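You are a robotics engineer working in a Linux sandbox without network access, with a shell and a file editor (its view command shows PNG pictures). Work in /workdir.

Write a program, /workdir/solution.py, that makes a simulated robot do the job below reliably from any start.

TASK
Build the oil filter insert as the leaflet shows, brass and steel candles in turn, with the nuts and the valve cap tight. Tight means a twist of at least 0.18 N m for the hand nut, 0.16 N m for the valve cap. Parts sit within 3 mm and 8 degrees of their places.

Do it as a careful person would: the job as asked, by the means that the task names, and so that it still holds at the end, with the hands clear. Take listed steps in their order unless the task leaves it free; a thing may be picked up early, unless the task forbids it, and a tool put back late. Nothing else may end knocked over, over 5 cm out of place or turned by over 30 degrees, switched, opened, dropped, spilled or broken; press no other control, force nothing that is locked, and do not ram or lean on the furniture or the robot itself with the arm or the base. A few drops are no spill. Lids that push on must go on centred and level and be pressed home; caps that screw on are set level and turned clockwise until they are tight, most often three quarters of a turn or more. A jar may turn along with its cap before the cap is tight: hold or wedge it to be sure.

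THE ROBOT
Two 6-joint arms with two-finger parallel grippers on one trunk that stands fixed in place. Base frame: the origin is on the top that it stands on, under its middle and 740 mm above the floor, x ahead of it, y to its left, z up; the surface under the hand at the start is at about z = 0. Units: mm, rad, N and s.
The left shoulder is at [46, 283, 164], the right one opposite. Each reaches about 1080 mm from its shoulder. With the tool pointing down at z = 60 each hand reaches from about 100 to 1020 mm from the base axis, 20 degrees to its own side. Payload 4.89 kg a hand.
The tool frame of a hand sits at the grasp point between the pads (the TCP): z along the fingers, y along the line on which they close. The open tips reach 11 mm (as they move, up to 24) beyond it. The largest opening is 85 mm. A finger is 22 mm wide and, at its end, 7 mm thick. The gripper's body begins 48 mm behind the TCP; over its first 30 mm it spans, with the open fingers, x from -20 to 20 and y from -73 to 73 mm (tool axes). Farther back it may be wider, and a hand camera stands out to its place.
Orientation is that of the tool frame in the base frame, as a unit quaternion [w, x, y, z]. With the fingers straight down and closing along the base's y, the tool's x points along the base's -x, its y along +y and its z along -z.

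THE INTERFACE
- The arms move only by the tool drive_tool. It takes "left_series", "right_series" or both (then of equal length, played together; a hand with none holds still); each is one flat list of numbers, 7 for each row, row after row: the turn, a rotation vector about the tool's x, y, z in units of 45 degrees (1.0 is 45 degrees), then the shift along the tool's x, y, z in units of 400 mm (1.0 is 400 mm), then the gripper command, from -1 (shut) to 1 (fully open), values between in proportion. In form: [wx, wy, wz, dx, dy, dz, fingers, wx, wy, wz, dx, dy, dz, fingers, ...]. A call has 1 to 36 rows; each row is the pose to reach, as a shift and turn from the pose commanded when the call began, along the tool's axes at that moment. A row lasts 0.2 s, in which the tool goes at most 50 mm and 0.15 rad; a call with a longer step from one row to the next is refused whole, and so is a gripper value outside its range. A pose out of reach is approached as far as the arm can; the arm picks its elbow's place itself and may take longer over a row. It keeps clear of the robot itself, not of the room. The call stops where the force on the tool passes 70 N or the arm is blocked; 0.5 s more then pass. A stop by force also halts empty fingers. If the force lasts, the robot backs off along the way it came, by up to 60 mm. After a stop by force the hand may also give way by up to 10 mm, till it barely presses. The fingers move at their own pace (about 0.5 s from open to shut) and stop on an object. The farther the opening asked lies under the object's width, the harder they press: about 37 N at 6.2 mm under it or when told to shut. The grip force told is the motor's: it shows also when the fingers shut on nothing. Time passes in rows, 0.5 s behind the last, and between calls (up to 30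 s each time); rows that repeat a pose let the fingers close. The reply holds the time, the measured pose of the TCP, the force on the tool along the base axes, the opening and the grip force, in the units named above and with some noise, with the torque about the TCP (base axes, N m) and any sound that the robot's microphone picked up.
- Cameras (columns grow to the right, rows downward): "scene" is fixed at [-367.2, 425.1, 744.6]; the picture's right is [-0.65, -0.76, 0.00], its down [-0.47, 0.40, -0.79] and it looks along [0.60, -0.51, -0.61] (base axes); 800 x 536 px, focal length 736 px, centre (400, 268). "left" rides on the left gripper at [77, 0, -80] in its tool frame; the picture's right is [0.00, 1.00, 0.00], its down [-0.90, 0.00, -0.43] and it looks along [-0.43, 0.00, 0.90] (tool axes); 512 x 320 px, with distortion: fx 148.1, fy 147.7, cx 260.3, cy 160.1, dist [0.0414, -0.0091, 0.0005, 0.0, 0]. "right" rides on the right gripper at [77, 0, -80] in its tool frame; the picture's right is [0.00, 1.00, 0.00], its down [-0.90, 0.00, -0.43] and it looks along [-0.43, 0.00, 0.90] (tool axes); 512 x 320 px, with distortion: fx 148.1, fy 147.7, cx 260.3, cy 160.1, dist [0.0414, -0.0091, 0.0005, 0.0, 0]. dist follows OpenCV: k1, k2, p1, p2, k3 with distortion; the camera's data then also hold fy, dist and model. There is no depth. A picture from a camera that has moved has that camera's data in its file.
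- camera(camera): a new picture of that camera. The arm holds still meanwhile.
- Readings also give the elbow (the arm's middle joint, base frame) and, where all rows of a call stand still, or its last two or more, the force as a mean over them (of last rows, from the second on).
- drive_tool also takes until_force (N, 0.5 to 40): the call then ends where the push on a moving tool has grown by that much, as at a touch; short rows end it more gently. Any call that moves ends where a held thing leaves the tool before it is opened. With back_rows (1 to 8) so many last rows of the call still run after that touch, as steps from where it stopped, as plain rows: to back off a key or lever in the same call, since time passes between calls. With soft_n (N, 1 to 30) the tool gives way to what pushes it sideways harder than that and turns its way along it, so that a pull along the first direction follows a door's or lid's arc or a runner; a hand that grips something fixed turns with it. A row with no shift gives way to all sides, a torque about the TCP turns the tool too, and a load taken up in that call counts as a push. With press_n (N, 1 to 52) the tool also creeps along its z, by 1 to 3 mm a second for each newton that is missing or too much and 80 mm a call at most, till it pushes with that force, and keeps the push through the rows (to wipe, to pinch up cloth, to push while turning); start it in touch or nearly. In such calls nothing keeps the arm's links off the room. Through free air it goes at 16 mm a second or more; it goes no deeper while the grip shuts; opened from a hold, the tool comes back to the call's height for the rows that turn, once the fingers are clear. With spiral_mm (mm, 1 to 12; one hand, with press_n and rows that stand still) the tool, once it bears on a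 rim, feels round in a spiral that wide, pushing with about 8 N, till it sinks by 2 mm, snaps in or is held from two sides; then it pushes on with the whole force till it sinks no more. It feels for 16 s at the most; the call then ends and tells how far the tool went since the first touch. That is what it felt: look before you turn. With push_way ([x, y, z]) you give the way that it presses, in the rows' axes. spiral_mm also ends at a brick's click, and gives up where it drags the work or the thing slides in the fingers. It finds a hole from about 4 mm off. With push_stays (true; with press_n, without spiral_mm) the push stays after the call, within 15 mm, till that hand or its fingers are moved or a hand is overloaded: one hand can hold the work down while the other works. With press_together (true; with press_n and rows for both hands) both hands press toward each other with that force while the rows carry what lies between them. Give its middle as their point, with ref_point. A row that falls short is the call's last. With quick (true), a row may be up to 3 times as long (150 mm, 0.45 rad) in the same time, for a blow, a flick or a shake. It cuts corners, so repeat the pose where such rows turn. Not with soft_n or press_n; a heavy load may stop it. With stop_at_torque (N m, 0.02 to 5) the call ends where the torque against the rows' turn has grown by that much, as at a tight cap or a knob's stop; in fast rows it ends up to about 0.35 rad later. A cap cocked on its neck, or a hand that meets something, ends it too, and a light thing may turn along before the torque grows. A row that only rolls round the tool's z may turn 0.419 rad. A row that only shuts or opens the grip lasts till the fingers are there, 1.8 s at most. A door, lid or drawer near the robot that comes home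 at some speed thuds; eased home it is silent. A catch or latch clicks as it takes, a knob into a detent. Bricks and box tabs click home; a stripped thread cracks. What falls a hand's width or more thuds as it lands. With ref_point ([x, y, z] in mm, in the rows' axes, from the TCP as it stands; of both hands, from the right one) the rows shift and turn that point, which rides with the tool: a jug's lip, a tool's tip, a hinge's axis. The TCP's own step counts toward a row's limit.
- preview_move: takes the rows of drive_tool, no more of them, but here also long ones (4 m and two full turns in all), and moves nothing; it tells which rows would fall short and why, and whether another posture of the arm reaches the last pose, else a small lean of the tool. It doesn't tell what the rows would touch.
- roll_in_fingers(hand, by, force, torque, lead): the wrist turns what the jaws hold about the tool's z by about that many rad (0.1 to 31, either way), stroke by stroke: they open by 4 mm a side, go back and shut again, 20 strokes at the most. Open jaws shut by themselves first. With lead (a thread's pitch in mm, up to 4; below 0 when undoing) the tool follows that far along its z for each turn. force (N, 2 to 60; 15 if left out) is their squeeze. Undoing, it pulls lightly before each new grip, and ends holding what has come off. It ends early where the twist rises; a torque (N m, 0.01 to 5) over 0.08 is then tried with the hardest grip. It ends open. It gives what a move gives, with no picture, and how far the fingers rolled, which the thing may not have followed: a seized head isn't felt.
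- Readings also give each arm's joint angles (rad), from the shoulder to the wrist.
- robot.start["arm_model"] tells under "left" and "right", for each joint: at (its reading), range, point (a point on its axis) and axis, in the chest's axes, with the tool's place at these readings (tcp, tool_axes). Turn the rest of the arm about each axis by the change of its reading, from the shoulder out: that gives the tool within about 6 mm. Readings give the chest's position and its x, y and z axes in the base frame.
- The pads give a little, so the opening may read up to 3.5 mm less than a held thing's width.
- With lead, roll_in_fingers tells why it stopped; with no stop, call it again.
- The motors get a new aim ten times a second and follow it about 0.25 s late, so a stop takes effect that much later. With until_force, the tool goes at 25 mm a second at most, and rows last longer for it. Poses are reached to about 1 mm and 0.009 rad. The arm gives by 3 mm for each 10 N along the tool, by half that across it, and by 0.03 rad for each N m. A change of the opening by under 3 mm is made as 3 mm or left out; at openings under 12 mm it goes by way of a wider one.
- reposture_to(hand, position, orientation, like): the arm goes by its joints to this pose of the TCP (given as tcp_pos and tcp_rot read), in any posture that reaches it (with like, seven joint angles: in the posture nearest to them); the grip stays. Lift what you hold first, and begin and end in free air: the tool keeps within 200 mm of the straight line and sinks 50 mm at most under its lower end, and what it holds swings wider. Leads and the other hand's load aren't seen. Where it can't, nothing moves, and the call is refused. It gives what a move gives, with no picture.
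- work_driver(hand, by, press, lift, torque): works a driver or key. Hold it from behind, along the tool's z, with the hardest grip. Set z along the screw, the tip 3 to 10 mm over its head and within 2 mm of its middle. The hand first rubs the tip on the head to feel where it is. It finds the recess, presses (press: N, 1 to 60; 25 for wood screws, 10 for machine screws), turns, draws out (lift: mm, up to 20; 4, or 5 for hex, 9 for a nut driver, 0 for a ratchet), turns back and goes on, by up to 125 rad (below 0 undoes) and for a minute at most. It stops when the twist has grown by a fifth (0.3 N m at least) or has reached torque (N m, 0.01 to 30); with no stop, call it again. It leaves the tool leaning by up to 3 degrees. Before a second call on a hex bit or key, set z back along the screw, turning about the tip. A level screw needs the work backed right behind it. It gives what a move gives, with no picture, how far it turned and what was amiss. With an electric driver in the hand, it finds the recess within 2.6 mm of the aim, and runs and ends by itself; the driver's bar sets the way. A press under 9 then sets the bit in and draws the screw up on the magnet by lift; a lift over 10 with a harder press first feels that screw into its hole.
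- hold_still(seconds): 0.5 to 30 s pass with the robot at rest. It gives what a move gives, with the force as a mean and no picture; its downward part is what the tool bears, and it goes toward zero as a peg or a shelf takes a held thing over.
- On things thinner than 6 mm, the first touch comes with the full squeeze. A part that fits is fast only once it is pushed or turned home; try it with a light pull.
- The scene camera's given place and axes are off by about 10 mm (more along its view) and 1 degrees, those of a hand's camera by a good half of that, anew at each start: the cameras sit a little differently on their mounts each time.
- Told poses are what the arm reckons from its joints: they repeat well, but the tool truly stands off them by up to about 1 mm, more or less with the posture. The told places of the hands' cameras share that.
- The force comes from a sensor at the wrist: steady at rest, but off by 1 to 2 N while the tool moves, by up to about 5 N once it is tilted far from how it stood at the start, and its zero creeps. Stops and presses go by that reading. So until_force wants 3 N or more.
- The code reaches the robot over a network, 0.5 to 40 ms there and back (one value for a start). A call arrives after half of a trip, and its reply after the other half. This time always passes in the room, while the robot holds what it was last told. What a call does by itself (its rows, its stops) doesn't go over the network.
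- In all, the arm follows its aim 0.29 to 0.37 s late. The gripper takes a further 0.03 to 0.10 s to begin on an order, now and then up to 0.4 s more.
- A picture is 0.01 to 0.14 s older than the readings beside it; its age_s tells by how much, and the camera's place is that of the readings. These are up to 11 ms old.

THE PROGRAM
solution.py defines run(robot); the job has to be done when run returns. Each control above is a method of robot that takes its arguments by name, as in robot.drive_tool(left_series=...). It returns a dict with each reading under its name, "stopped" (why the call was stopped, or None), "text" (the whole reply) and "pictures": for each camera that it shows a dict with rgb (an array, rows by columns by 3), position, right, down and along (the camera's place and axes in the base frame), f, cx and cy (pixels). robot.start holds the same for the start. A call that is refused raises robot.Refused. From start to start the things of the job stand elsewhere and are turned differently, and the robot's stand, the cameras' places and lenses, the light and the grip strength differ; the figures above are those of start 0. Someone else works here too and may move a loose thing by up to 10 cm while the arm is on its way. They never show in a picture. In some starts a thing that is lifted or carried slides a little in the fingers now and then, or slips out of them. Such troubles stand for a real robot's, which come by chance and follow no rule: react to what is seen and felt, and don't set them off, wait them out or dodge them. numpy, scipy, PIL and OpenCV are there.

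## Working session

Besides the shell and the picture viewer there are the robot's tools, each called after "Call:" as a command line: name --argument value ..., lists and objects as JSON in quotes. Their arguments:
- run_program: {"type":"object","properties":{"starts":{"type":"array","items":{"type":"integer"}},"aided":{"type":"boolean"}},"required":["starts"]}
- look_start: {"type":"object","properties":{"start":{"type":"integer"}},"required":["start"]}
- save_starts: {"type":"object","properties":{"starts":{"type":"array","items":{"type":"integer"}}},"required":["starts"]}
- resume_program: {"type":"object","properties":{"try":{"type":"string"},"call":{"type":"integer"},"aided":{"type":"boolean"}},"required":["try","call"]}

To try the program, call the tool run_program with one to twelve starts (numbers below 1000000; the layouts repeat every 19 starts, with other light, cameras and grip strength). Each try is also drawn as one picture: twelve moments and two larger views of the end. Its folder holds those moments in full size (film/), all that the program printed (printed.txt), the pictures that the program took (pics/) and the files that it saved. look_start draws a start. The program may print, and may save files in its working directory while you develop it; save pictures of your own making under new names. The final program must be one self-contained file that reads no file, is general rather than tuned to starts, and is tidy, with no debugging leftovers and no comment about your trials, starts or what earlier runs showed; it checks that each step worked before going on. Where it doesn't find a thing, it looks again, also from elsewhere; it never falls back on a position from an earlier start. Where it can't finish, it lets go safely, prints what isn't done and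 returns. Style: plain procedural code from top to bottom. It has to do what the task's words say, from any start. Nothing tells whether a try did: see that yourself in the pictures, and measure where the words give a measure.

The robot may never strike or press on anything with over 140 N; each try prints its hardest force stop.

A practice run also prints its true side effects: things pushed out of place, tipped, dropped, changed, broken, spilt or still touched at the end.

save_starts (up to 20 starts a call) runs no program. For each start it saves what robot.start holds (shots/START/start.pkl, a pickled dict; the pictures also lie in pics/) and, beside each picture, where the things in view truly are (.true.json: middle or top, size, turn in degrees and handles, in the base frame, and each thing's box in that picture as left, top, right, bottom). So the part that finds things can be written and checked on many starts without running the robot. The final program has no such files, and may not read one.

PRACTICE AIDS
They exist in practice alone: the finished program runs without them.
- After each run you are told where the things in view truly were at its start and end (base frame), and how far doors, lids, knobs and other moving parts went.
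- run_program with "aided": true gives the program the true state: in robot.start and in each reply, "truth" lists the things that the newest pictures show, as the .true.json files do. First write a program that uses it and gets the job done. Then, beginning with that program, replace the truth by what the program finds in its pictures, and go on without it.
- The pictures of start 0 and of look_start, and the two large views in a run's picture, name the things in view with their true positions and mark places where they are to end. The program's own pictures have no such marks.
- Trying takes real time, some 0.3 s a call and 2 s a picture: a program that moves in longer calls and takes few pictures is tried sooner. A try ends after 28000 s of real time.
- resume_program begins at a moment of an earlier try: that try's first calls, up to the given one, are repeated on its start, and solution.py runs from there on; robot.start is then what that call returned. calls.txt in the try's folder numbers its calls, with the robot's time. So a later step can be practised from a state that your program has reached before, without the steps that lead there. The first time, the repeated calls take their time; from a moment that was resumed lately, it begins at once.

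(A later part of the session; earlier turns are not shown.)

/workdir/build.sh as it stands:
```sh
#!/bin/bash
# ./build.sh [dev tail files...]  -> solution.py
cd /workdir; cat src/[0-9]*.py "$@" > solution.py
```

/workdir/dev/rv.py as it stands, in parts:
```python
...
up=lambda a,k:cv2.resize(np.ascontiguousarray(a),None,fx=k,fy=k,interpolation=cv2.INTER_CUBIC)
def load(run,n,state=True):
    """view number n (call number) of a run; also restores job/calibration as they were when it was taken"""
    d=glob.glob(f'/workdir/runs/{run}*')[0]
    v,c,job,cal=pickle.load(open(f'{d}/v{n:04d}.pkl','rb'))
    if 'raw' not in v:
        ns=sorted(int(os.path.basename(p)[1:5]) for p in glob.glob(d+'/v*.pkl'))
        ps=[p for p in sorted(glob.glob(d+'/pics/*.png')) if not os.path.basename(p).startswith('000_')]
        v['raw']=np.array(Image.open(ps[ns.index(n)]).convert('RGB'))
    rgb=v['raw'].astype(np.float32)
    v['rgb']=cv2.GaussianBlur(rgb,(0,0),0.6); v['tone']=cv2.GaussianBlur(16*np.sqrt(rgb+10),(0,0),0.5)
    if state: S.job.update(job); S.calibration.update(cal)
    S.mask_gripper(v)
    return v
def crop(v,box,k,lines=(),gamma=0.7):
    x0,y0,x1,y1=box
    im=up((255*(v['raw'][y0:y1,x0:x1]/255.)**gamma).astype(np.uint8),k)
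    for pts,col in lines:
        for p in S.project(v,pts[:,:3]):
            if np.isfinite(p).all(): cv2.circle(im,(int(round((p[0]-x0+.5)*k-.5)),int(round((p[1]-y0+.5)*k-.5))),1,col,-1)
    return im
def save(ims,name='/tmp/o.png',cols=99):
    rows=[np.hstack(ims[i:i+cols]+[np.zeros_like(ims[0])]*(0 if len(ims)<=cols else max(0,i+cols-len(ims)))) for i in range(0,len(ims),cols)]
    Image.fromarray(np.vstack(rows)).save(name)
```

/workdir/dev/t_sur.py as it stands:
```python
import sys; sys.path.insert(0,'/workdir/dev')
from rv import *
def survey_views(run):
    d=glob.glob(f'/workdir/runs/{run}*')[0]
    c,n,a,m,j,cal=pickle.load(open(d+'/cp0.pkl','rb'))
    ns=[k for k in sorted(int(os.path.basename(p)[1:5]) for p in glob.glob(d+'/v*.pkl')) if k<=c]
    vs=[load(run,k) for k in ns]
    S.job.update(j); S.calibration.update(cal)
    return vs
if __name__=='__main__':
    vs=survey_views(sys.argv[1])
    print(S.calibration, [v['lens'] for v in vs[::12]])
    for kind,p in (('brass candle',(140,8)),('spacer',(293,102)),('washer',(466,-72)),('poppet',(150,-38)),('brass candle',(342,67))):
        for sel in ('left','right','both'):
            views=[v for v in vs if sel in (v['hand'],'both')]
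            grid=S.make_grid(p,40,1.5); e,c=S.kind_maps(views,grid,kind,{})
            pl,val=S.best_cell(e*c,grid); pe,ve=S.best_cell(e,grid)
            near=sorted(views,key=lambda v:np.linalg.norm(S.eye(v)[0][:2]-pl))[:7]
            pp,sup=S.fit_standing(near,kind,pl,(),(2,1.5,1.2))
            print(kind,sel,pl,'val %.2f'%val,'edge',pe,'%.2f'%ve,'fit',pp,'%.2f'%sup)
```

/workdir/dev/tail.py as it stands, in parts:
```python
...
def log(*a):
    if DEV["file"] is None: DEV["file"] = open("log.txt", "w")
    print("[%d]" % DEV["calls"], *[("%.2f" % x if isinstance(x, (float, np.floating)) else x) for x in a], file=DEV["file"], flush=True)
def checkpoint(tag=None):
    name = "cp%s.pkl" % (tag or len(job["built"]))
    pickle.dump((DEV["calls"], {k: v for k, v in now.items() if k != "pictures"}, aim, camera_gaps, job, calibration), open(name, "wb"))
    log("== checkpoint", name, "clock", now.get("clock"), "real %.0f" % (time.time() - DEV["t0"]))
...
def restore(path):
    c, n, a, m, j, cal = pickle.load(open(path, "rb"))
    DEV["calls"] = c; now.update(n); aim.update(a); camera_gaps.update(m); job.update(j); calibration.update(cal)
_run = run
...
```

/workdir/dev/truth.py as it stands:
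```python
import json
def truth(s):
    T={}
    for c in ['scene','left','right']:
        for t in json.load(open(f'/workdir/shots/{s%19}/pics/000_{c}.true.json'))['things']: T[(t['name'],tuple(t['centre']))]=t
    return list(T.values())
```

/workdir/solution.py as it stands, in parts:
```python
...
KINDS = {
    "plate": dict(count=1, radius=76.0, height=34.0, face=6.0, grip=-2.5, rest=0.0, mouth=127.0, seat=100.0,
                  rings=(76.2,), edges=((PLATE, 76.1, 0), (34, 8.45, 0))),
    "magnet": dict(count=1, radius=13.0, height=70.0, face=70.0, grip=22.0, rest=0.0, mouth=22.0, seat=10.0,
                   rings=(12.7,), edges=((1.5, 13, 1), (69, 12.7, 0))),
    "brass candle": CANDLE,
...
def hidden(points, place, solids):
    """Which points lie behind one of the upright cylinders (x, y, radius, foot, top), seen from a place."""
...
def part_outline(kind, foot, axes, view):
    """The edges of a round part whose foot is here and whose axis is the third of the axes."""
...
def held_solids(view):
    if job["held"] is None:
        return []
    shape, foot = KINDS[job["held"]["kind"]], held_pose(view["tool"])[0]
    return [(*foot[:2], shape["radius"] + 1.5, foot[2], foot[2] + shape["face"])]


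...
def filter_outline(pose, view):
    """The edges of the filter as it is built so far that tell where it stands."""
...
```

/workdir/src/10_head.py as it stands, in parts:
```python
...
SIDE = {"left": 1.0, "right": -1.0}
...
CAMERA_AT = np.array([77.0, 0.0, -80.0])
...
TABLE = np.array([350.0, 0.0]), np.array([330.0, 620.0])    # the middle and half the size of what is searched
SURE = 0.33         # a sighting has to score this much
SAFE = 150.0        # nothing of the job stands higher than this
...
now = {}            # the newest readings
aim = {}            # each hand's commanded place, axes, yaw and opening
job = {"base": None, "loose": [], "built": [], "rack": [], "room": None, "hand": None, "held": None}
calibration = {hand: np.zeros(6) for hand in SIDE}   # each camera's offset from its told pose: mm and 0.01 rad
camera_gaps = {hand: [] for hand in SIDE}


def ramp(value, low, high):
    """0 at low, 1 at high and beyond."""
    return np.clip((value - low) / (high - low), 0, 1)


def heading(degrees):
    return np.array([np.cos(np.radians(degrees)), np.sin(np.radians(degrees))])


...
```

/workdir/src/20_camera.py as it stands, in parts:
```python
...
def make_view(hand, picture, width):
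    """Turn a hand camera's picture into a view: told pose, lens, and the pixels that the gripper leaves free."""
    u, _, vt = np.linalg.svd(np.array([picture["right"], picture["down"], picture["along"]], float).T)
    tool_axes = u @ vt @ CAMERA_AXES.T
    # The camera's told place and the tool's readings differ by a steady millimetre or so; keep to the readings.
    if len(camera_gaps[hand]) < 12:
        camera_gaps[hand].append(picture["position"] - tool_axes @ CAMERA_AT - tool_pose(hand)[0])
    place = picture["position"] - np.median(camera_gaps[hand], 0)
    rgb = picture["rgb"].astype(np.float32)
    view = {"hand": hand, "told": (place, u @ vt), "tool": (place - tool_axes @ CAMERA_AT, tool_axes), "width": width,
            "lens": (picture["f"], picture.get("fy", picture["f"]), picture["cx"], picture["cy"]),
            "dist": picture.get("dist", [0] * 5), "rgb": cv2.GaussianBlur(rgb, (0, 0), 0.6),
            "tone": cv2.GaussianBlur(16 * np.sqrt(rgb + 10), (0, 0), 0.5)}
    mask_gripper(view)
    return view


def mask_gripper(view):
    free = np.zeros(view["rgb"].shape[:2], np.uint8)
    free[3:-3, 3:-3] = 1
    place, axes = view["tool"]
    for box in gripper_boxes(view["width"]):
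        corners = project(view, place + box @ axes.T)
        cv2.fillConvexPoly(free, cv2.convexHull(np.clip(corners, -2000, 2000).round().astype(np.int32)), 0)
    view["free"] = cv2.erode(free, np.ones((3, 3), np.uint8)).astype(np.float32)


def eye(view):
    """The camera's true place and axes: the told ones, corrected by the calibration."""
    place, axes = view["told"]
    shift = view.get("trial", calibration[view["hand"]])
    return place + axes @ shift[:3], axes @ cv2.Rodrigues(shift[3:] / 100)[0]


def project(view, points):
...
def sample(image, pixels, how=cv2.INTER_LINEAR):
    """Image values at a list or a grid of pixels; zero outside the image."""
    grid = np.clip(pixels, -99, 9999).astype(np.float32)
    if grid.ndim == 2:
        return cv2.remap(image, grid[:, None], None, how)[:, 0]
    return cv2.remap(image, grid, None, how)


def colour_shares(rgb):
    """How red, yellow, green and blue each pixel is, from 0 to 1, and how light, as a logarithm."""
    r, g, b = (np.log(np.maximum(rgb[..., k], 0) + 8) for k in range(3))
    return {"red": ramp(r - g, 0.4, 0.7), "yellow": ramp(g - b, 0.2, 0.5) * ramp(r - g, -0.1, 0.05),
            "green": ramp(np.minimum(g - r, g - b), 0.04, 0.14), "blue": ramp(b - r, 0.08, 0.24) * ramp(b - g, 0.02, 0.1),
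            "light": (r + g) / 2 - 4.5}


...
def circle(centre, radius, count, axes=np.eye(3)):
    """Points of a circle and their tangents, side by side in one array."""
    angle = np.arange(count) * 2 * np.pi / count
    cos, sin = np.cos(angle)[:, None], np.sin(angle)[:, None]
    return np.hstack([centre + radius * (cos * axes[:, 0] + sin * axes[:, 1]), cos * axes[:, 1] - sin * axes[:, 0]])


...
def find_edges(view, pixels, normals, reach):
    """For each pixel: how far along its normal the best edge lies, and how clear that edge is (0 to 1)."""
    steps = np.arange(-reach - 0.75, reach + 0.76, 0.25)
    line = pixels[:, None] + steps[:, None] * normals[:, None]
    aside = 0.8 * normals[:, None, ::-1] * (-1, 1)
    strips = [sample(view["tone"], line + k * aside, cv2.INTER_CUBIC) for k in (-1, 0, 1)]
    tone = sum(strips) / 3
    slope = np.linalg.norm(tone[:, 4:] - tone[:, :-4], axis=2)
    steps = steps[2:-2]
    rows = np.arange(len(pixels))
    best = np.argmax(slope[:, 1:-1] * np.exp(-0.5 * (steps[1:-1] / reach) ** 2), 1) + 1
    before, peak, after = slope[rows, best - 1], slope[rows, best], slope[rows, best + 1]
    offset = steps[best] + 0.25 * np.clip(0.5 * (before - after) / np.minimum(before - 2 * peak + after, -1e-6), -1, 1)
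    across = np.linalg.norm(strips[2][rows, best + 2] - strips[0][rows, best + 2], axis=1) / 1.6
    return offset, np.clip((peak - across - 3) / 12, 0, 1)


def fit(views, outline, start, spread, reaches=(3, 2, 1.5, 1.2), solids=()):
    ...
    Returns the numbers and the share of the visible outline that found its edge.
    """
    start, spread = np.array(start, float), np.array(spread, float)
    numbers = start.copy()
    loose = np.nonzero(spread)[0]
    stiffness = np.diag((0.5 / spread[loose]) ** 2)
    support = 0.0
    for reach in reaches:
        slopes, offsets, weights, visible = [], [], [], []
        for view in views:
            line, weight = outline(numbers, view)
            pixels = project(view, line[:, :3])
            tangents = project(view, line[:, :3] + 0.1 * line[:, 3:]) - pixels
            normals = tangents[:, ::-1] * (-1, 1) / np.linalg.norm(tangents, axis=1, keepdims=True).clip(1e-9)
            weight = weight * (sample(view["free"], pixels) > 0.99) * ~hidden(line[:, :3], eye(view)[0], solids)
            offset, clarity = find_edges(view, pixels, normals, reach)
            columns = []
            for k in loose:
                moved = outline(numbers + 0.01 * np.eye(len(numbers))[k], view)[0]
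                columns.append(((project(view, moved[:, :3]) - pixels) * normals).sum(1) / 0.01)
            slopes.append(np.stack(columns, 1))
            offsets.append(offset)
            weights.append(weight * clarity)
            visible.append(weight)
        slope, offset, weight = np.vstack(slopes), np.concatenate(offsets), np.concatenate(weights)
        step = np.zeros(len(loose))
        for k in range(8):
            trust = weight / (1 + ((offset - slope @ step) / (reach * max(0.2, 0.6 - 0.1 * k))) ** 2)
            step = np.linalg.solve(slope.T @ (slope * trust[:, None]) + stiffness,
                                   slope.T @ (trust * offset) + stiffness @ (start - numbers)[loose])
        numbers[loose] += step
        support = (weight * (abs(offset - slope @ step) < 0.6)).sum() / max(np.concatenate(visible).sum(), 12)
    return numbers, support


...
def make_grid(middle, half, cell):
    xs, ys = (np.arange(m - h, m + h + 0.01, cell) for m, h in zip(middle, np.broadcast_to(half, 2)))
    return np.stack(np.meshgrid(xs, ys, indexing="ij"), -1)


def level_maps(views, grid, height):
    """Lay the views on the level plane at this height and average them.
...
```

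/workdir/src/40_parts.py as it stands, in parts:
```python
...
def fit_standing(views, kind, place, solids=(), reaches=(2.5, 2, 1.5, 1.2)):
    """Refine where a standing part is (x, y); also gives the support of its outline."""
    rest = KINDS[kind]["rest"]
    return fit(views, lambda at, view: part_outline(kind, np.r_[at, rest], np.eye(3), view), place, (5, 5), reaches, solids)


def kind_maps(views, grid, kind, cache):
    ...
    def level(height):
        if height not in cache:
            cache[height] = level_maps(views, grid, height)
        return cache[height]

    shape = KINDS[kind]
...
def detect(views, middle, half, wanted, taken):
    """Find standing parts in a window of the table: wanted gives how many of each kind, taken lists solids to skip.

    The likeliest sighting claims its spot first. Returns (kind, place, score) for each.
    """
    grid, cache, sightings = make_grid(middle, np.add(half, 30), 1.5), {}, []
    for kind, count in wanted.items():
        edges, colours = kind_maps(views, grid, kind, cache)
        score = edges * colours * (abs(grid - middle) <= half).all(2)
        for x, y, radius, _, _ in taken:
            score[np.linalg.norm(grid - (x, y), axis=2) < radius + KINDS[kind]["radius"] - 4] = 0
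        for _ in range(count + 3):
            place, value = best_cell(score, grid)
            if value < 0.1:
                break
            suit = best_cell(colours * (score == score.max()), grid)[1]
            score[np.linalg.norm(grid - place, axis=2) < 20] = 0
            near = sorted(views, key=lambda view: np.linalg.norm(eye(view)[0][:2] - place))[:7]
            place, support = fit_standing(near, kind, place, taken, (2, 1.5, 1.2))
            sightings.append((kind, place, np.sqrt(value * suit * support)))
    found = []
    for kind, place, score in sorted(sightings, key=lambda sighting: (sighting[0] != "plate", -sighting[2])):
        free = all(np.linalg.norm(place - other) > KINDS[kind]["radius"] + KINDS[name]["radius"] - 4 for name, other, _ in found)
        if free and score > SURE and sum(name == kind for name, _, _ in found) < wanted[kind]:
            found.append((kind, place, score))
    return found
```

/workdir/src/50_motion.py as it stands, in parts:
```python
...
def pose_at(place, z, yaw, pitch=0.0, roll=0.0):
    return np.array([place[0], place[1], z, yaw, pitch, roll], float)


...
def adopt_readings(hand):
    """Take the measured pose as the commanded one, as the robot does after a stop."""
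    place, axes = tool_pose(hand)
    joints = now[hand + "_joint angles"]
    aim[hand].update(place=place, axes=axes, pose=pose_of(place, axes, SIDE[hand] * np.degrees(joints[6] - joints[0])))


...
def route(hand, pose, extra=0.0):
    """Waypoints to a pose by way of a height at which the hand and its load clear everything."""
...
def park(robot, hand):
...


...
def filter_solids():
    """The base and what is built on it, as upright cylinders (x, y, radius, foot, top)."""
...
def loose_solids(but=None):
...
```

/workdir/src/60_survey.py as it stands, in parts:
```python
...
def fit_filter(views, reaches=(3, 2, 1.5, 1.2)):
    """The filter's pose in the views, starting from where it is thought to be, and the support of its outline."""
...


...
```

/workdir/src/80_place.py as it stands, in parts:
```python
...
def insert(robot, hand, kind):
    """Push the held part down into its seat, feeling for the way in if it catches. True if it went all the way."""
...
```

```bash
cd /workdir && cat > /tmp/a.py <<'E'
import sys; sys.path.insert(0,'/workdir/dev')
from t_sur import *
for run in ['019_start%d'%s for s in range(19,25)]:
    vs=survey_views(run)
    for hand in S.SIDE:
        out=[];pl=[]
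        for v in vs:
            if v['hand']!=hand: continue
            g=S.make_grid((330,0),(180,400),8); P=np.dstack([g,np.zeros(g.shape[:2])]); px=S.project(v,P)
            ok=(S.sample(v['free'],px)>.99)&(((P-S.eye(v)[0])@S.eye(v)[1][:,2])>50)
            c=np.log(S.sample(v['rgb'],px)[ok]+8)
            if len(c)>50: out.append(np.median(np.c_[c[:,2]-c[:,0],c[:,2]-c[:,1],c[:,1]],0))
            p=[q for q in S.job['loose'] if q['kind']=='plate'][0]['place']
            P=S.circle(np.r_[p,6],38,30)[:,:3]; px=S.project(v,P); ok=(S.sample(v['free'],px)>.99)&(((P-S.eye(v)[0])@S.eye(v)[1][:,2])>50)
            c=np.log(S.sample(v['rgb'],px)[ok]+8)
            if len(c)>20: pl.append(np.median(np.c_[c[:,2]-c[:,0],c[:,2]-c[:,1],c[:,1]],0))
        print(run,hand,'table b-r,b-g,g',np.median(out,0),'sd',np.std(out,0),'plate',np.median(pl,0) if pl else '')
E
python /tmp/a.py; python - <<'E'
import pickle,numpy as np,glob
from PIL import Image
ims=[Image.open(sorted(glob.glob(f'/workdir/shots/{s}/pics/*left.png'))[0]).resize((256,160)) for s in range(19)]
W=Image.new('RGB',(256*5,160*4))
for k,i in enumerate(ims): W.paste(i,(256*(k%5),160*(k//5)))
W.save('/tmp/o.png')
E
```

```text
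019_start19 left table b-r,b-g,g [0.2  0.11 4.67] sd [0.01 0.01 0.1 ] plate [-0.1  -0.07  4.95]
019_start19 right table b-r,b-g,g [0.34 0.17 4.61] sd [0.01 0.01 0.11] plate [-0.   -0.04  4.52]
019_start20 left table b-r,b-g,g [0.2  0.11 4.71] sd [0.01 0.01 0.11] plate [-0.1  -0.07  4.98]
019_start20 right table b-r,b-g,g [0.18 0.12 4.65] sd [0.01 0.01 0.08] plate [-0.16 -0.09  4.58]
019_start21 left table b-r,b-g,g [0.2  0.13 4.78] sd [0.01 0.01 0.08] plate [-0.1  -0.05  4.96]
019_start21 right table b-r,b-g,g [0.17 0.1  4.66] sd [0.01 0.   0.09] plate [-0.12 -0.08  4.98]
019_start22 left table b-r,b-g,g [0.22 0.12 4.67] sd [0.01 0.01 0.1 ] plate [-0.08 -0.06  4.95]
019_start22 right table b-r,b-g,g [0.21 0.13 4.68] sd [0.01 0.01 0.08] plate [-0.15 -0.09  4.33]
019_start23 left table b-r,b-g,g [0.2  0.11 4.73] sd [0.01 0.01 0.08] plate [-0.09 -0.07  4.99]
019_start23 right table b-r,b-g,g [0.18 0.1  4.6 ] sd [0.01 0.01 0.08] plate [-0.17 -0.11  4.39]
019_start24 left table b-r,b-g,g [0.12 0.08 4.83] sd [0.01 0.01 0.07] plate [-0.17 -0.1   5.06]
019_start24 right table b-r,b-g,g [0.12 0.07 4.72] sd [0.01 0.01 0.1 ] plate [-0.19 -0.12  4.94]
```

View /tmp/o.png

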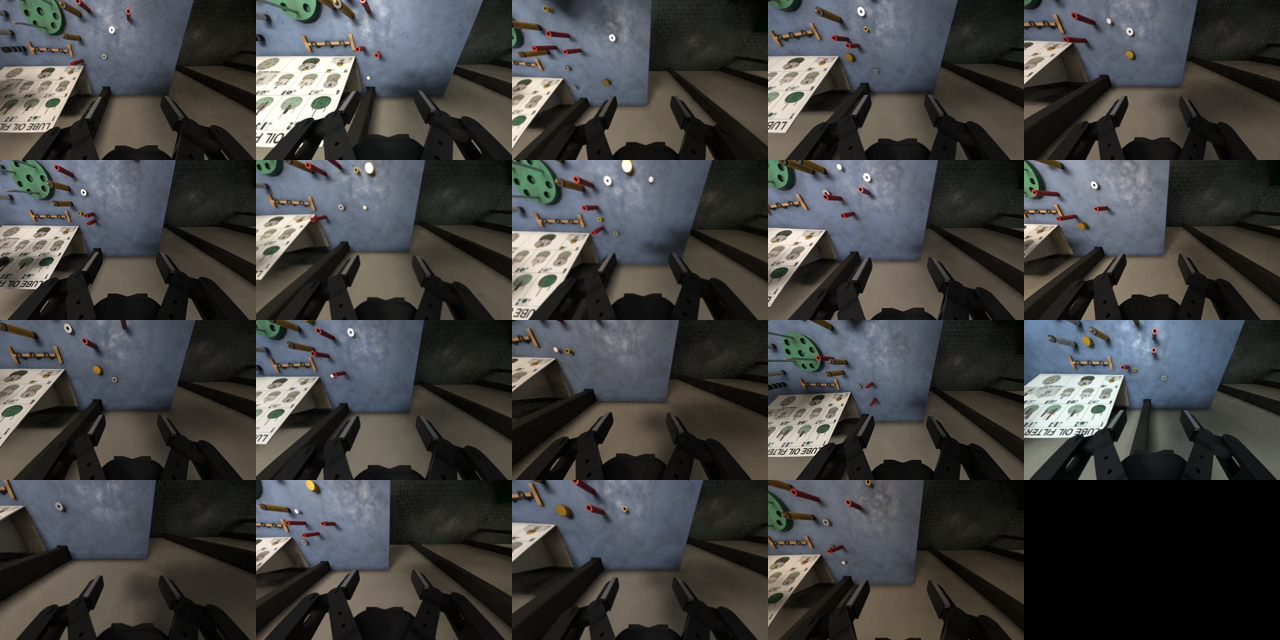

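```bash
cd /workdir && cat > /tmp/a.py <<'E'
import sys; sys.path.insert(0,'/workdir/dev')
from rv import *
rng=np.random.default_rng(0)
rows=[]
for run in ['019_start%d'%s for s in range(19,25)]:
    L=open(f'/workdir/runs/{run}/log.txt').read().splitlines()
    fn=[int(l[1:l.index(']')]) for l in L if '  filter ' in l]
    sn=[int(l[1:l.index(']')]) for l in L if ' seen ' in l]
    T=[];N=[]
    for n in fn[::2]:
        v=load(run,n); b=S.job['base'].copy()
        T.append(S.fit_filter([v])[1])
        for k in range(3):
            a=rng.uniform(0,360); S.job['base']=b+np.r_[rng.uniform(10,60)*S.heading(a),rng.uniform(-20,20)]
            N.append(S.fit_filter([v])[1])
    print(run,'filter true min/10/50',np.percentile(T,[0,10,50]),'null 50/90/max',np.percentile(N,[50,90,100]))
    T=[];N=[];kind=None
    for l in L:
        if ' grasp ' in l: m=re.match(r'\[\d+\] grasp (.*?) \[(.*?)\]',l); kind=m[1]; pl=np.array(m[2].split(),float)
        if ' seen ' in l:
            n=int(l[1:l.index(']')]); v=load(run,n)
            part=min(S.job['loose'],key=lambda p:np.linalg.norm(p['place']-pl)); so=S.filter_solids()+S.loose_solids(part)
            T.append((S.fit_standing([v],kind,part['place'],so)[1],kind))
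            for k in range(2): N.append((S.fit_standing([v],kind,part['place']+rng.uniform(20,60)*S.heading(rng.uniform(0,360)),so)[1],kind))
    print('   parts true',[(round(a,2),b) for a,b in sorted(T)[:4]],'null',[(round(a,2),b) for a,b in sorted(N)[-4:]],np.median([a for a,b in N]).round(2))
E
python /tmp/a.py 2>&1 | sed 's/np.float64//g'; cat > dev/x.py <<'E'
def run(robot):
    now.update(robot.start)
    r=robot.start
    print({k:v for k,v in r.items() if k.startswith(("left_","right_"))})
    hand="left"; aim[hand]={"width":41.0}; adopt_readings(hand)
    print(aim[hand]["pose"], route(hand, pose_at((390, 470 * SIDE[hand]), 440, 0), 35))
    park(robot,hand); print(now["text"])
E
./build.sh dev/tail.py dev/x.py
```

```text
019_start19 filter true min/10/50 [0.2  0.6  0.75] null 50/90/max [0.09 0.16 0.28]
   parts true [((0.55), 'washer'), ((0.55), 'washer'), ((0.61), 'washer'), ((0.62), 'nut')] null [((0.22), 'spacer'), ((0.24), 'magnet'), ((0.25), 'cap'), ((0.25), 'washer')] 0.05
019_start20 filter true min/10/50 [0.55 0.57 0.77] null 50/90/max [0.09 0.16 0.23]
   parts true [((0.59), 'magnet'), ((0.6), 'steel candle'), ((0.6), 'steel candle'), ((0.61), 'steel candle')] null [((0.2), 'magnet'), ((0.22), 'steel candle'), ((0.24), 'steel candle'), ((0.27), 'brass candle')] 0.04
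019_start21 filter true min/10/50 [0.23 0.46 0.62] null 50/90/max [0.09 0.14 0.29]
   parts true [((0.35), 'washer'), ((0.42), 'washer'), ((0.47), 'washer'), ((0.49), 'steel candle')] null [((0.31), 'brass candle'), ((0.32), 'spacer'), ((0.34), 'brass candle'), ((0.41), 'spacer')] 0.05
019_start22 filter true min/10/50 [0.33 0.35 0.63] null 50/90/max [0.1  0.15 0.22]
   parts true [((0.06), 'plate'), ((0.21), 'washer'), ((0.27), 'washer'), ((0.27), 'washer')] null [((0.2), 'brass candle'), ((0.21), 'magnet'), ((0.23), 'washer'), ((0.29), 'brass candle')] 0.05
019_start23 filter true min/10/50 [0.29 0.3  0.58] null 50/90/max [0.1  0.13 0.19]
   parts true [((0.49), 'magnet'), ((0.54), 'steel candle'), ((0.59), 'steel candle'), ((0.64), 'steel candle')] null [((0.24), 'steel candle'), ((0.26), 'magnet'), ((0.27), 'brass candle'), ((0.27), 'spacer')] 0.06
019_start24 filter true min/10/50 [0.73 0.73 0.76] null 50/90/max [0.08 0.14 0.15]
   parts true [((0.49), 'magnet'), ((0.58), 'magnet'), ((0.75), 'brass candle'), ((0.76), 'magnet')] null [((0.23), 'magnet'), ((0.25), 'brass candle'), ((0.25), 'brass candle'), ((0.29), 'brass candle')] 0.13
```

Call:
resume_program --try "019_start22" --call 286

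```text
start 22: the program ran to its end; ended at 377 s after 1 calls; force stops 0; side effects: none; picture: runs/020_start22/film.png
truly, at the start (base frame, mm): filter base middle [282.0, -138.0, 63.0], turned -91.0 degrees; magnet core middle [443.0, -393.0, 35.0], turned -163.0 degrees; brass filter candle middle [121.0, -124.0, 50.0], turned -117.0 degrees; steel filter candle middle [238.0, -274.0, 50.0], turned -111.0 degrees; brass filter candle middle [275.0, -28.0, 50.0], turned -60.0 degrees; steel filter candle middle [309.0, -289.0, 50.0], turned -67.0 degrees; brass filter candle middle [387.0, 44.0, 50.0], turned -81.0 degrees; steel filter candle middle [352.0, -272.0, 50.0], turned -93.0 degrees; spacer tube middle [454.0, 52.0, 39.0], turned -114.0 degrees; thick washer middle [433.0, -105.0, 16.0], turned -82.0 degrees; spacer tube middle [313.0, 177.0, 39.0], turned -74.0 degrees; thick washer middle [441.0, -159.0, 16.0], turned -82.0 degrees; spacer tube middle [478.0, 93.0, 39.0], turned -82.0 degrees; thick washer middle [448.0, -214.0, 16.0], turned -82.0 degrees; filter top plate middle [303.0, -435.0, 17.0], turned -25.0 degrees; valve poppet middle [311.0, 242.0, 8.0], turned -58.0 degrees
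truly, at the end (base frame, mm): filter base middle [282.0, -138.0, 63.0], turned -91.0 degrees; magnet core middle [282.0, -139.0, 45.0], turned -137.0 degrees; brass filter candle middle [325.0, -102.0, 60.0], turned 82.0 degrees; steel filter candle middle [293.0, -83.0, 60.0], turned -179.0 degrees; brass filter candle middle [291.0, -193.0, 60.0], turned 27.0 degrees; steel filter candle middle [324.0, -174.0, 60.0], turned 4.0 degrees; brass filter candle middle [230.0, -118.0, 60.0], turned -74.0 degrees; steel filter candle middle [229.0, -157.0, 60.0], turned -28.0 degrees; spacer tube middle [253.0, -185.0, 61.0], turned -177.0 degrees; thick washer middle [433.0, -105.0, 16.0], turned -82.0 degrees; spacer tube middle [254.0, -89.0, 61.0], turned -40.0 degrees; thick washer middle [441.0, -159.0, 16.0], turned -82.0 degrees; spacer tube middle [338.0, -139.0, 61.0], turned 164.0 degrees; thick washer middle [448.0, -214.0, 16.0], turned -82.0 degrees; filter top plate middle [292.0, -384.0, 17.0], turned -25.0 degrees; valve poppet middle [311.0, 242.0, 8.0], turned -58.0 degrees
{'left_tcp_pos': [303.5, -432.7, 178.7], 'left_tcp_rot': [0.002, 0.54, 0.842, -0.001], 'left_wrist_force': [-0.2, -0.2, -0.5], 'left_moment': [0.01, -0.04, -0.02], 'left_width': 41.1, 'left_finger_force': 0.0, 'left_joint angles': [1.141, 1.234, 0.0, 0.037, 1.276, 1.571, 0.0], 'left_elbow': [221.0, 53.0, 304.9], 'right_tcp_pos': [389.8, -469.9, 439.6], 'right_tcp_rot': [0.0, 0.0, 1.0, -0.001], 'right_wrist_force': [-0.4, 1.3, -0.2], 'right_moment': [-0.19, -0.07, -0.01], 'right_width': 26.5, 'right_finger_force': 0.2, 'right_joint angles': [-0.562, -0.401, 0.0, 1.644, 1.244, 1.573, -0.562], 'right_elbow': [-76.9, -325.9, 555.1]}
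[ 303.5  -432.7   178.7   -65.35   -0.25   -0.03] [array([ 303.5 , -432.7 ,  210.  ,  -65.35,   -0.25,   -0.03]), array([390., 470., 440.,   0.,   0.,   0.])]
clock: 377.0
left_tcp_pos: [303.5, -432.6, 178.6]
left_tcp_rot: [0.002, 0.54, 0.842, -0.001]
left_wrist_force: [-0.2, -0.2, -0.7]
left_moment: [0.03, -0.04, -0.02]
left_width: 41.1
left_finger_force: 0.1
left_joint angles: [1.141, 1.234, 0.0, 0.037, 1.276, 1.571, 0.0]
left_elbow: [221.0, 53.0, 304.9]
left hand out of reach, approached as far as the arm can: row 1 (row 1: joint 3 at its end (1 is at the shoulder); short by 32.0 mm and 0.0 rad)
right_tcp_pos: [389.8, -469.9, 439.6]
right_tcp_rot: [0.0, 0.0, 1.0, -0.001]
right_wrist_force: [-0.2, 1.4, -0.1]
right_moment: [-0.21, -0.02, -0.01]
right_width: 26.5
right_finger_force: 0.1
right_joint angles: [-0.562, -0.401, 0.0, 1.644, 1.244, 1.573, -0.562]
right_elbow: [-76.9, -325.9, 555.1]
left joints allow a turn about the tool's z of: [2.967, -2.967]
chest position: [0.0, 0.2, 164.0]
chest axes: [[1.0, 0.0, 0.0], [0.0, 1.0, 0.0], [0.0, 0.0, 1.0]]
```

```bash
cd /workdir && ./build.sh dev/tail.py && cat > /tmp/a.py <<'E'
import sys; sys.path.insert(0,'/workdir/dev')
from rv import *
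from solution import project,sample,hidden,eye
rng=np.random.default_rng(0)
def variants(v,line,weight,solids):
    px=project(v,line[:,:3]); t=project(v,line[:,:3]+.1*line[:,3:])-px
    nm=t[:,::-1]*(-1,1)/np.linalg.norm(t,axis=1,keepdims=True).clip(1e-9)
    w=weight*(sample(v['free'],px)>.99)*~hidden(line[:,:3],eye(v)[0],solids)
    reach=2
    steps=np.arange(-reach-.75,reach+.76,.25); L=px[:,None]+steps[:,None]*nm[:,None]; aside=.8*nm[:,None,::-1]*(-1,1)
    st=[sample(v['tone'],L+k*aside,cv2.INTER_CUBIC) for k in (-1,0,1)]; tone=sum(st)/3
    slope=np.linalg.norm(tone[:,4:]-tone[:,:-4],axis=2); steps=steps[2:-2]; rows=np.arange(len(px))
    out=[]
    best=np.argmax(slope[:,1:-1]*np.exp(-.5*(steps[1:-1]/1.2)**2),1)+1
    peak=slope[rows,best]; across=np.linalg.norm(st[2][rows,best+2]-st[0][rows,best+2],axis=1)/1.6
    near=abs(steps[best])<.6; W=max(w.sum(),12)
    ismax=(peak>=slope[rows,best-1])&(peak>=slope[rows,best+1])
    for a,b in ((3,12),(2,6),(1.5,3)): out.append((w*near*np.clip((peak-across-a)/b,0,1)).sum()/W)
    for a,b in ((1,4),(0.5,2)): out.append((w*near*ismax*np.clip((peak-2*across-a)/b,0,1)).sum()/W)
    for e in (2,4): out.append((w*near*ismax*np.clip((peak**2-3*across**2)/(peak**2+across**2+e*e),0,1)).sum()/W)
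    return out
TT={'f':[],'p':[]};NN={'f':[],'p':[]}
for run in ['019_start%d'%s for s in range(19,25)]:
    L=open(f'/workdir/runs/{run}/log.txt').read().splitlines()
    for i,l in enumerate(L):
        n=int(l[1:l.index(']')]) if l.startswith('[') else 0
        if ' grasp ' in l: m=re.match(r'\[\d+\] grasp (.*?) \[(.*?)\]',l); kind=m[1]; pl=np.array(m[2].split(),float)
        if '  filter ' in l and 'seated' not in L[i-1]:
            v=load(run,n); b=S.job['base'].copy()
            for k in range(3):
                S.job['base']=b+(k>0)*np.r_[rng.uniform(10,60)*S.heading(rng.uniform(0,360)),rng.uniform(-20,20)]
                so=[(x,y,r+1.5,f,t) for x,y,r,f,t in S.filter_solids()[1:]]+S.loose_solids()+S.held_solids(v)
                p,_=S.fit_filter([v]); (NN if k else TT)['f'].append(variants(v,*S.filter_outline(p,v),so))
        if ' seen ' in l and (run,n)!=('019_start22',283):
            v=load(run,n); part=min(S.job['loose'],key=lambda p:np.linalg.norm(p['place']-pl)); so=S.filter_solids()+S.loose_solids(part)
            for k in range(3):
                p,_=S.fit_standing([v],kind,part['place']+(k>0)*rng.uniform(20,60)*S.heading(rng.uniform(0,360)),so)
                (NN if k else TT)['p'].append(variants(v,*S.part_outline(kind,np.r_[p,S.KINDS[kind]['rest']],np.eye(3),v),so))
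for k in 'fp':
    print(k,len(TT[k])); print('true 0,2,10,50\n',np.percentile(TT[k],[0,2,10,50],axis=0)); print('null 50,90,98,100\n',np.percentile(NN[k],[50,90,98,100],axis=0))
E
python /tmp/a.py
```

```text
f 139
true 0,2,10,50
 [[0.32 0.52 0.68 0.26 0.28 0.25 0.23]
 [0.35 0.55 0.71 0.28 0.31 0.26 0.25]
 [0.54 0.7  0.77 0.39 0.41 0.35 0.34]
 [0.75 0.85 0.9  0.59 0.61 0.55 0.53]]
null 50,90,98,100
 [[0.11 0.17 0.23 0.07 0.1  0.08 0.07]
 [0.19 0.26 0.34 0.12 0.14 0.12 0.11]
 [0.28 0.34 0.41 0.18 0.2  0.17 0.16]
 [0.73 0.77 0.79 0.51 0.53 0.47 0.46]]
p 171
true 0,2,10,50
 [[0.3  0.38 0.45 0.14 0.16 0.13 0.12]
 [0.39 0.52 0.58 0.2  0.23 0.18 0.17]
 [0.58 0.69 0.72 0.38 0.38 0.33 0.31]
 [0.8  0.89 0.9  0.52 0.54 0.48 0.47]]
null 50,90,98,100
 [[0.06 0.11 0.19 0.06 0.09 0.09 0.07]
 [0.2  0.26 0.34 0.13 0.17 0.15 0.12]
 [0.32 0.38 0.44 0.22 0.24 0.2  0.19]
 [0.36 0.5  0.61 0.3  0.34 0.26 0.25]]
```

```bash
cd /workdir && python - <<'E'
import re
def sub(f,a,b,n=1):
    s=open(f).read(); assert s.count(a)>=1,(f,a); open(f,'w').write(s.replace(a,b) if n==0 else s.replace(a,b,n))
sub('src/10_head.py','camera_gaps = {hand: [] for hand in SIDE}\n','camera_gaps = {hand: [] for hand in SIDE}\ncamera_casts = {hand: [] for hand in SIDE}\n')
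sub('src/10_head.py','SURE = 0.33 ','TINT = np.array([-0.11, 0.0, 0.16])     # the table\'s red, green and blue over its green, as logarithms\nSURE = 0.36 ')
sub('src/20_camera.py','''    rgb = picture["rgb"].astype(np.float32)
    view = {"hand": hand, "told": (place, u @ vt), "tool": (place - tool_axes @ CAMERA_AT, tool_axes), "width": width,
            "lens": (picture["f"], picture.get("fy", picture["f"]), picture["cx"], picture["cy"]),
            "dist": picture.get("dist", [0] * 5), "rgb": cv2.GaussianBlur(rgb, (0, 0), 0.6),
            "tone": cv2.GaussianBlur(16 * np.sqrt(rgb + 10), (0, 0), 0.5)}
    mask_gripper(view)
    return view
''','''    view = {"hand": hand, "told": (place, u @ vt), "tool": (place - tool_axes @ CAMERA_AT, tool_axes), "width": width,
            "lens": (picture["f"], picture.get("fy", picture["f"]), picture["cx"], picture["cy"]),
            "dist": picture.get("dist", [0] * 5)}
    mask_gripper(view)
    develop(view, picture["rgb"].astype(np.float32))
    return view


def develop(view, rgb):
    """Give a view its colours, balanced on the table in the camera's first pictures, and its tones for finding edges."""
    casts = camera_casts[view["hand"]]
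    if len(casts) < 7:
        spots = np.insert(make_grid((330, 0), (180, 400), 8).reshape(-1, 2), 2, 0, axis=1)
        pixels = project(view, spots)
        colours = np.log(sample(rgb, pixels)[sample(view["free"], pixels) > 0.99] + 8)
        if len(colours) > 100:
            casts.append(np.median(colours - colours[:, 1:2], 0))
    gain = TINT - np.median(casts or [TINT], 0)
    balanced = (cv2.GaussianBlur(rgb, (0, 0), 0.6) + 8) * np.exp(gain - gain.min()) - 8
    view["rgb"] = balanced.clip(0, 255).round().astype(np.uint8)
    view["tone"] = cv2.GaussianBlur(16 * np.sqrt(rgb + 10), (0, 0), 0.5)
''')
sub('src/20_camera.py','np.log(np.maximum(rgb[..., k], 0) + 8)','np.log(rgb[..., k].astype(np.float32) + 8)')
sub('src/20_camera.py','and how clear that edge is (0 to 1)','and how strong that edge is')
sub('src/20_camera.py','return offset, np.clip((peak - across - 3) / 12, 0, 1)','return offset, peak - across')
sub('src/20_camera.py','slopes, offsets, weights, visible = [], [], [], []','slopes, offsets, strengths, weights = [], [], [], []')
sub('src/20_camera.py','offset, clarity = find_edges','offset, strength = find_edges')
sub('src/20_camera.py','''            weights.append(weight * clarity)
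            visible.append(weight)
        slope, offset, weight = np.vstack(slopes), np.concatenate(offsets), np.concatenate(weights)
''','''            strengths.append(strength)
            weights.append(weight)
        slope, offset, strength, weight = map(np.concatenate, (slopes, offsets, strengths, weights))
''')
sub('src/20_camera.py','trust = weight / (1 +','trust = weight * ramp(strength, 2, 14) / (1 +')
sub('src/20_camera.py','support = (weight * (abs(offset - slope @ step) < 0.6)).sum() / max(np.concatenate(visible).sum(), 12)','support = (weight * ramp(strength, 1.5, 5.5) * (abs(offset - slope @ step) < 0.6)).sum() / max(weight.sum(), 12)')
sub('src/40_parts.py','''        if height not in cache:
            cache[height] = level_maps(views, grid, height)
        return cache[height]
''','''        if height not in cache:
            cache[height] = level_maps(views, grid, height)
        return cache[height]
''')
sub('src/40_parts.py','''        score = edges * colours * (abs''','''        cache = {height: cache[height] for height in cache if height in (0, 45)}
        score = edges * colours * (abs''')
sub('dev/rv.py','''    v['rgb']=cv2.GaussianBlur(rgb,(0,0),0.6); v['tone']=cv2.GaussianBlur(16*np.sqrt(rgb+10),(0,0),0.5)
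    if state: S.job.update(job); S.calibration.update(cal)
    S.mask_gripper(v)
''','''    if state: S.job.update(job); S.calibration.update(cal)
    if LAST.get('run')!=run:
        LAST['run']=run
        for h in S.SIDE: S.camera_casts[h].clear()
        for p in sorted(glob.glob(d+'/v*.pkl'))[:19]:
            w=pickle.load(open(p,'rb'))[0]
            if 'raw' in w: S.mask_gripper(w); S.develop(w,w['raw'].astype(np.float32))
    S.mask_gripper(v); S.develop(v,rgb)
''')
sub('dev/rv.py','def load(','LAST={}\ndef load(')
sub('dev/tail.py','aim, camera_gaps, job, calibration)','aim, (camera_gaps, camera_casts), job, calibration)')
sub('dev/tail.py','camera_gaps.update(m);','camera_gaps.update(m[0]); camera_casts.update(m[1]);')
E
./build.sh dev/tail.py; cat dev/off.py dev/t_det.py; ls runs/008_start1 | head -8
```

```text
import sys,pickle,time; sys.path.insert(0,'/workdir')
import numpy as np, cv2, solution as S
from truth import truth
from scipy.spatial.transform import Rotation
np.set_printoptions(precision=2,suppress=True,linewidth=170)
up=lambda a,k:cv2.resize(np.ascontiguousarray(a),None,fx=k,fy=k,interpolation=cv2.INTER_CUBIC)
def views(s):
    V=[]
    for h in S.SIDE: S.calibration[h]=np.zeros(6); S.camera_gaps[h].clear()
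    for p in pickle.load(open(f'/workdir/runs/008_start{s}/shots.pkl','rb')):
        h=p['hand']; q=Rotation.from_matrix(p['tcp'][1]).as_quat()
        S.now[h+'_tcp_pos']=p['tcp'][0]; S.now[h+'_tcp_rot']=[q[3],*q[:3]]
        v=S.make_view(h,p,85); v['tag']=p['tag']; v['raw']=p['rgb']; V.append(v)
    return V
def calibrated(s):
    V=views(s); c,b=pickle.load(open('/workdir/dev/cal.pkl','rb'))[s]; S.calibration.update(c); return V,b
from off import *
N={'plate':'filter top plate','magnet':'magnet core','brass candle':'brass filter candle','steel candle':'steel filter candle','spacer':'spacer tube','washer':'thick washer','poppet':'valve poppet','nut':'hand nut','spring':'valve spring','cap':'-'}
S.SURE=0.01; out={}
for s in range(10):
    V,b=calibrated(s); t0=time.time(); T=truth(s); line=''
    F=S.detect(V,(350,0),(320,580),{k:v['count']+1 for k,v in S.KINDS.items() },[(b[0],b[1],76,0,22)]); out[s]=[]
    for k,sh in S.KINDS.items():
        P=[(p,v) for n,p,v in F if n==k]+[(np.zeros(2),0)]*4; n=sh['count']; out[s]+=[(k,p) for p,_ in P[:n]]
        miss=[t['centre'][:2] for t in T if t['name']==N[k] and min(np.linalg.norm(p-t['centre'][:2]) for p,_ in P[:n])>4]
        line+=' %s %.2f/%.2f%s'%(k[:4],P[n-1][1],P[n][1],' MISS%s'%miss if miss else '')
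    print(s,line,'%.0fs'%(time.time()-t0))
pickle.dump(out,open('parts.pkl','wb'))
calls.txt
film
film.png
pics
printed.txt
shots.pkl
solution.py
```

```bash
cd /workdir/dev && sed -i 's/S.camera_gaps\[h\].clear()/S.camera_gaps[h].clear(); S.camera_casts[h].clear()/' off.py && cat > t_det2.py <<'E'
from t_sur import *
from truth import truth
N={'plate':'filter top plate','magnet':'magnet core','brass candle':'brass filter candle','steel candle':'steel filter candle','spacer':'spacer tube','washer':'thick washer','poppet':'valve poppet','nut':'hand nut','spring':'valve spring','cap':'-'}
import time
S.SURE=0.01
for run in sys.argv[1:]:
    s=int(run.split('start')[1]); V=survey_views(run); b=S.job['base']; t0=time.time(); T=truth(s%19); line=''
    F=S.detect(V,*S.TABLE,{k:v['count']+1 for k,v in S.KINDS.items() },[(b[0],b[1],76,0,22)])
    for k,sh in S.KINDS.items():
        P=[(p,v) for n,p,v in F if n==k]+[(np.zeros(2),0)]*4; n=sh['count']
        miss=[t['centre'][:2] for t in T if t['name']==N[k] and min(np.linalg.norm(p-t['centre'][:2]) for p,_ in P[:n])>5]
        line+=' %s %.2f/%.2f%s'%(k[:4],P[n-1][1],P[n][1],' MISS%s'%miss if miss else '')
    print(s,line,'%.0fs'%(time.time()-t0),flush=True)
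import resource; print(resource.getrusage(0).ru_maxrss//1000,'MB')
E
(python t_det.py > /tmp/d1.txt 2>&1 &) ; python t_det2.py 019_start{19,20,21,22,23,24}; sleep 45; cat /tmp/d1.txt
```

```text
Traceback (most recent call last):
  File "/workdir/dev/t_det.py", line 5, in <module>
    V,b=calibrated(s); t0=time.time(); T=truth(s); line=''
        ~~~~~~~~~~^^^
  File "/workdir/dev/off.py", line 16, in calibrated
    V=views(s); c,b=pickle.load(open('/workdir/dev/cal.pkl','rb'))[s]; S.calibration.update(c); return V,b
  File "/workdir/dev/off.py", line 13, in views
    v=S.make_view(h,p,85); v['tag']=p['tag']; v['raw']=p['rgb']; V.append(v)
  File "/workdir/solution.py", line 116, in make_view
    mask_gripper(view)
    ~~~~~~~~~~~~^^^^^^
  File "/workdir/solution.py", line 137, in mask_gripper
    free = np.zeros(view["rgb"].shape[:2], np.uint8)
                    ~~~~^^^^^^^
KeyError: 'rgb'Traceback (most recent call last):
  File "/workdir/dev/t_det2.py", line 7, in <module>
    s=int(run.split('start')[1]); V=survey_views(run); b=S.job['base']; t0=time.time(); T=truth(s%19); line=''
                                    ~~~~~~~~~~~~^^^^^
  File "/workdir/dev/t_sur.py", line 7, in survey_views
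    vs=[load(run,k) for k in ns]
        ~~~~^^^^^^^
  File "/workdir/dev/rv.py", line 22, in load
    if 'raw' in w: S.mask_gripper(w); S.develop(w,w['raw'].astype(np.float32))
                   ~~~~~~~~~~~~~~^^^
  File "/workdir/solution.py", line 137, in mask_gripper
    free = np.zeros(view["rgb"].shape[:2], np.uint8)
                    ~~~~^^^^^^^
KeyError: 'rgb'
```

```bash
cd /workdir && python - <<'E'
def sub(f,a,b,n=1):
    s=open(f).read(); assert s.count(a)>=1,(f,a); open(f,'w').write(s.replace(a,b))
sub('src/20_camera.py','def mask_gripper(view):\n    free = np.zeros(view["rgb"].shape[:2], np.uint8)','def mask_gripper(view, size):\n    free = np.zeros(size, np.uint8)')
sub('src/20_camera.py','    mask_gripper(view)\n','    mask_gripper(view, picture["rgb"].shape[:2])\n')
sub('dev/rv.py','S.mask_gripper(w)','S.mask_gripper(w,(320,512))'); sub('dev/rv.py','S.mask_gripper(v)','S.mask_gripper(v,(320,512))')
E
./build.sh dev/tail.py; cd dev; (python t_det.py > /tmp/d1.txt 2>&1 &) ; python t_det2.py 019_start{19,20,21,22,23,24}; sleep 45; cat /tmp/d1.txt
```

```text
19  plat 0.93/0.32 magn 0.65/0.19 bras 0.70/0.00 stee 0.64/0.25 spac 0.84/0.00 wash 0.38/0.24 nut 0.81/0.00 popp 0.80/0.27 spri 0.72/0.00 cap 0.63/0.00 16s
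20  plat 0.90/0.35 magn 0.76/0.21 bras 0.68/0.00 stee 0.66/0.22 spac 0.82/0.00 wash 0.34/0.21 nut 0.86/0.31 popp 0.69/0.26 spri 0.83/0.00 cap 0.86/0.00 15s
21  plat 0.92/0.31 magn 0.67/0.20 bras 0.62/0.19 stee 0.56/0.26 spac 0.73/0.00 wash 0.24/0.21 nut 0.64/0.37 popp 0.82/0.25 spri 0.69/0.00 cap 0.78/0.00 15s
22  plat 0.81/0.29 magn 0.69/0.24 bras 0.65/0.00 stee 0.61/0.24 spac 0.72/0.00 wash 0.33/0.19 nut 0.66/0.33 popp 0.74/0.25 spri 0.69/0.00 cap 0.76/0.00 15s
23  plat 0.90/0.32 magn 0.71/0.22 bras 0.68/0.08 stee 0.61/0.22 spac 0.77/0.00 wash 0.27/0.22 nut 0.79/0.34 popp 0.91/0.26 spri 0.42/0.00 cap 0.84/0.00 16s
24  plat 0.92/0.33 magn 0.63/0.22 bras 0.72/0.28 stee 0.63/0.34 spac 0.78/0.00 wash 0.35/0.23 nut 0.81/0.34 popp 0.91/0.29 spri 0.66/0.00 cap 0.67/0.00 15s
336 MB
```

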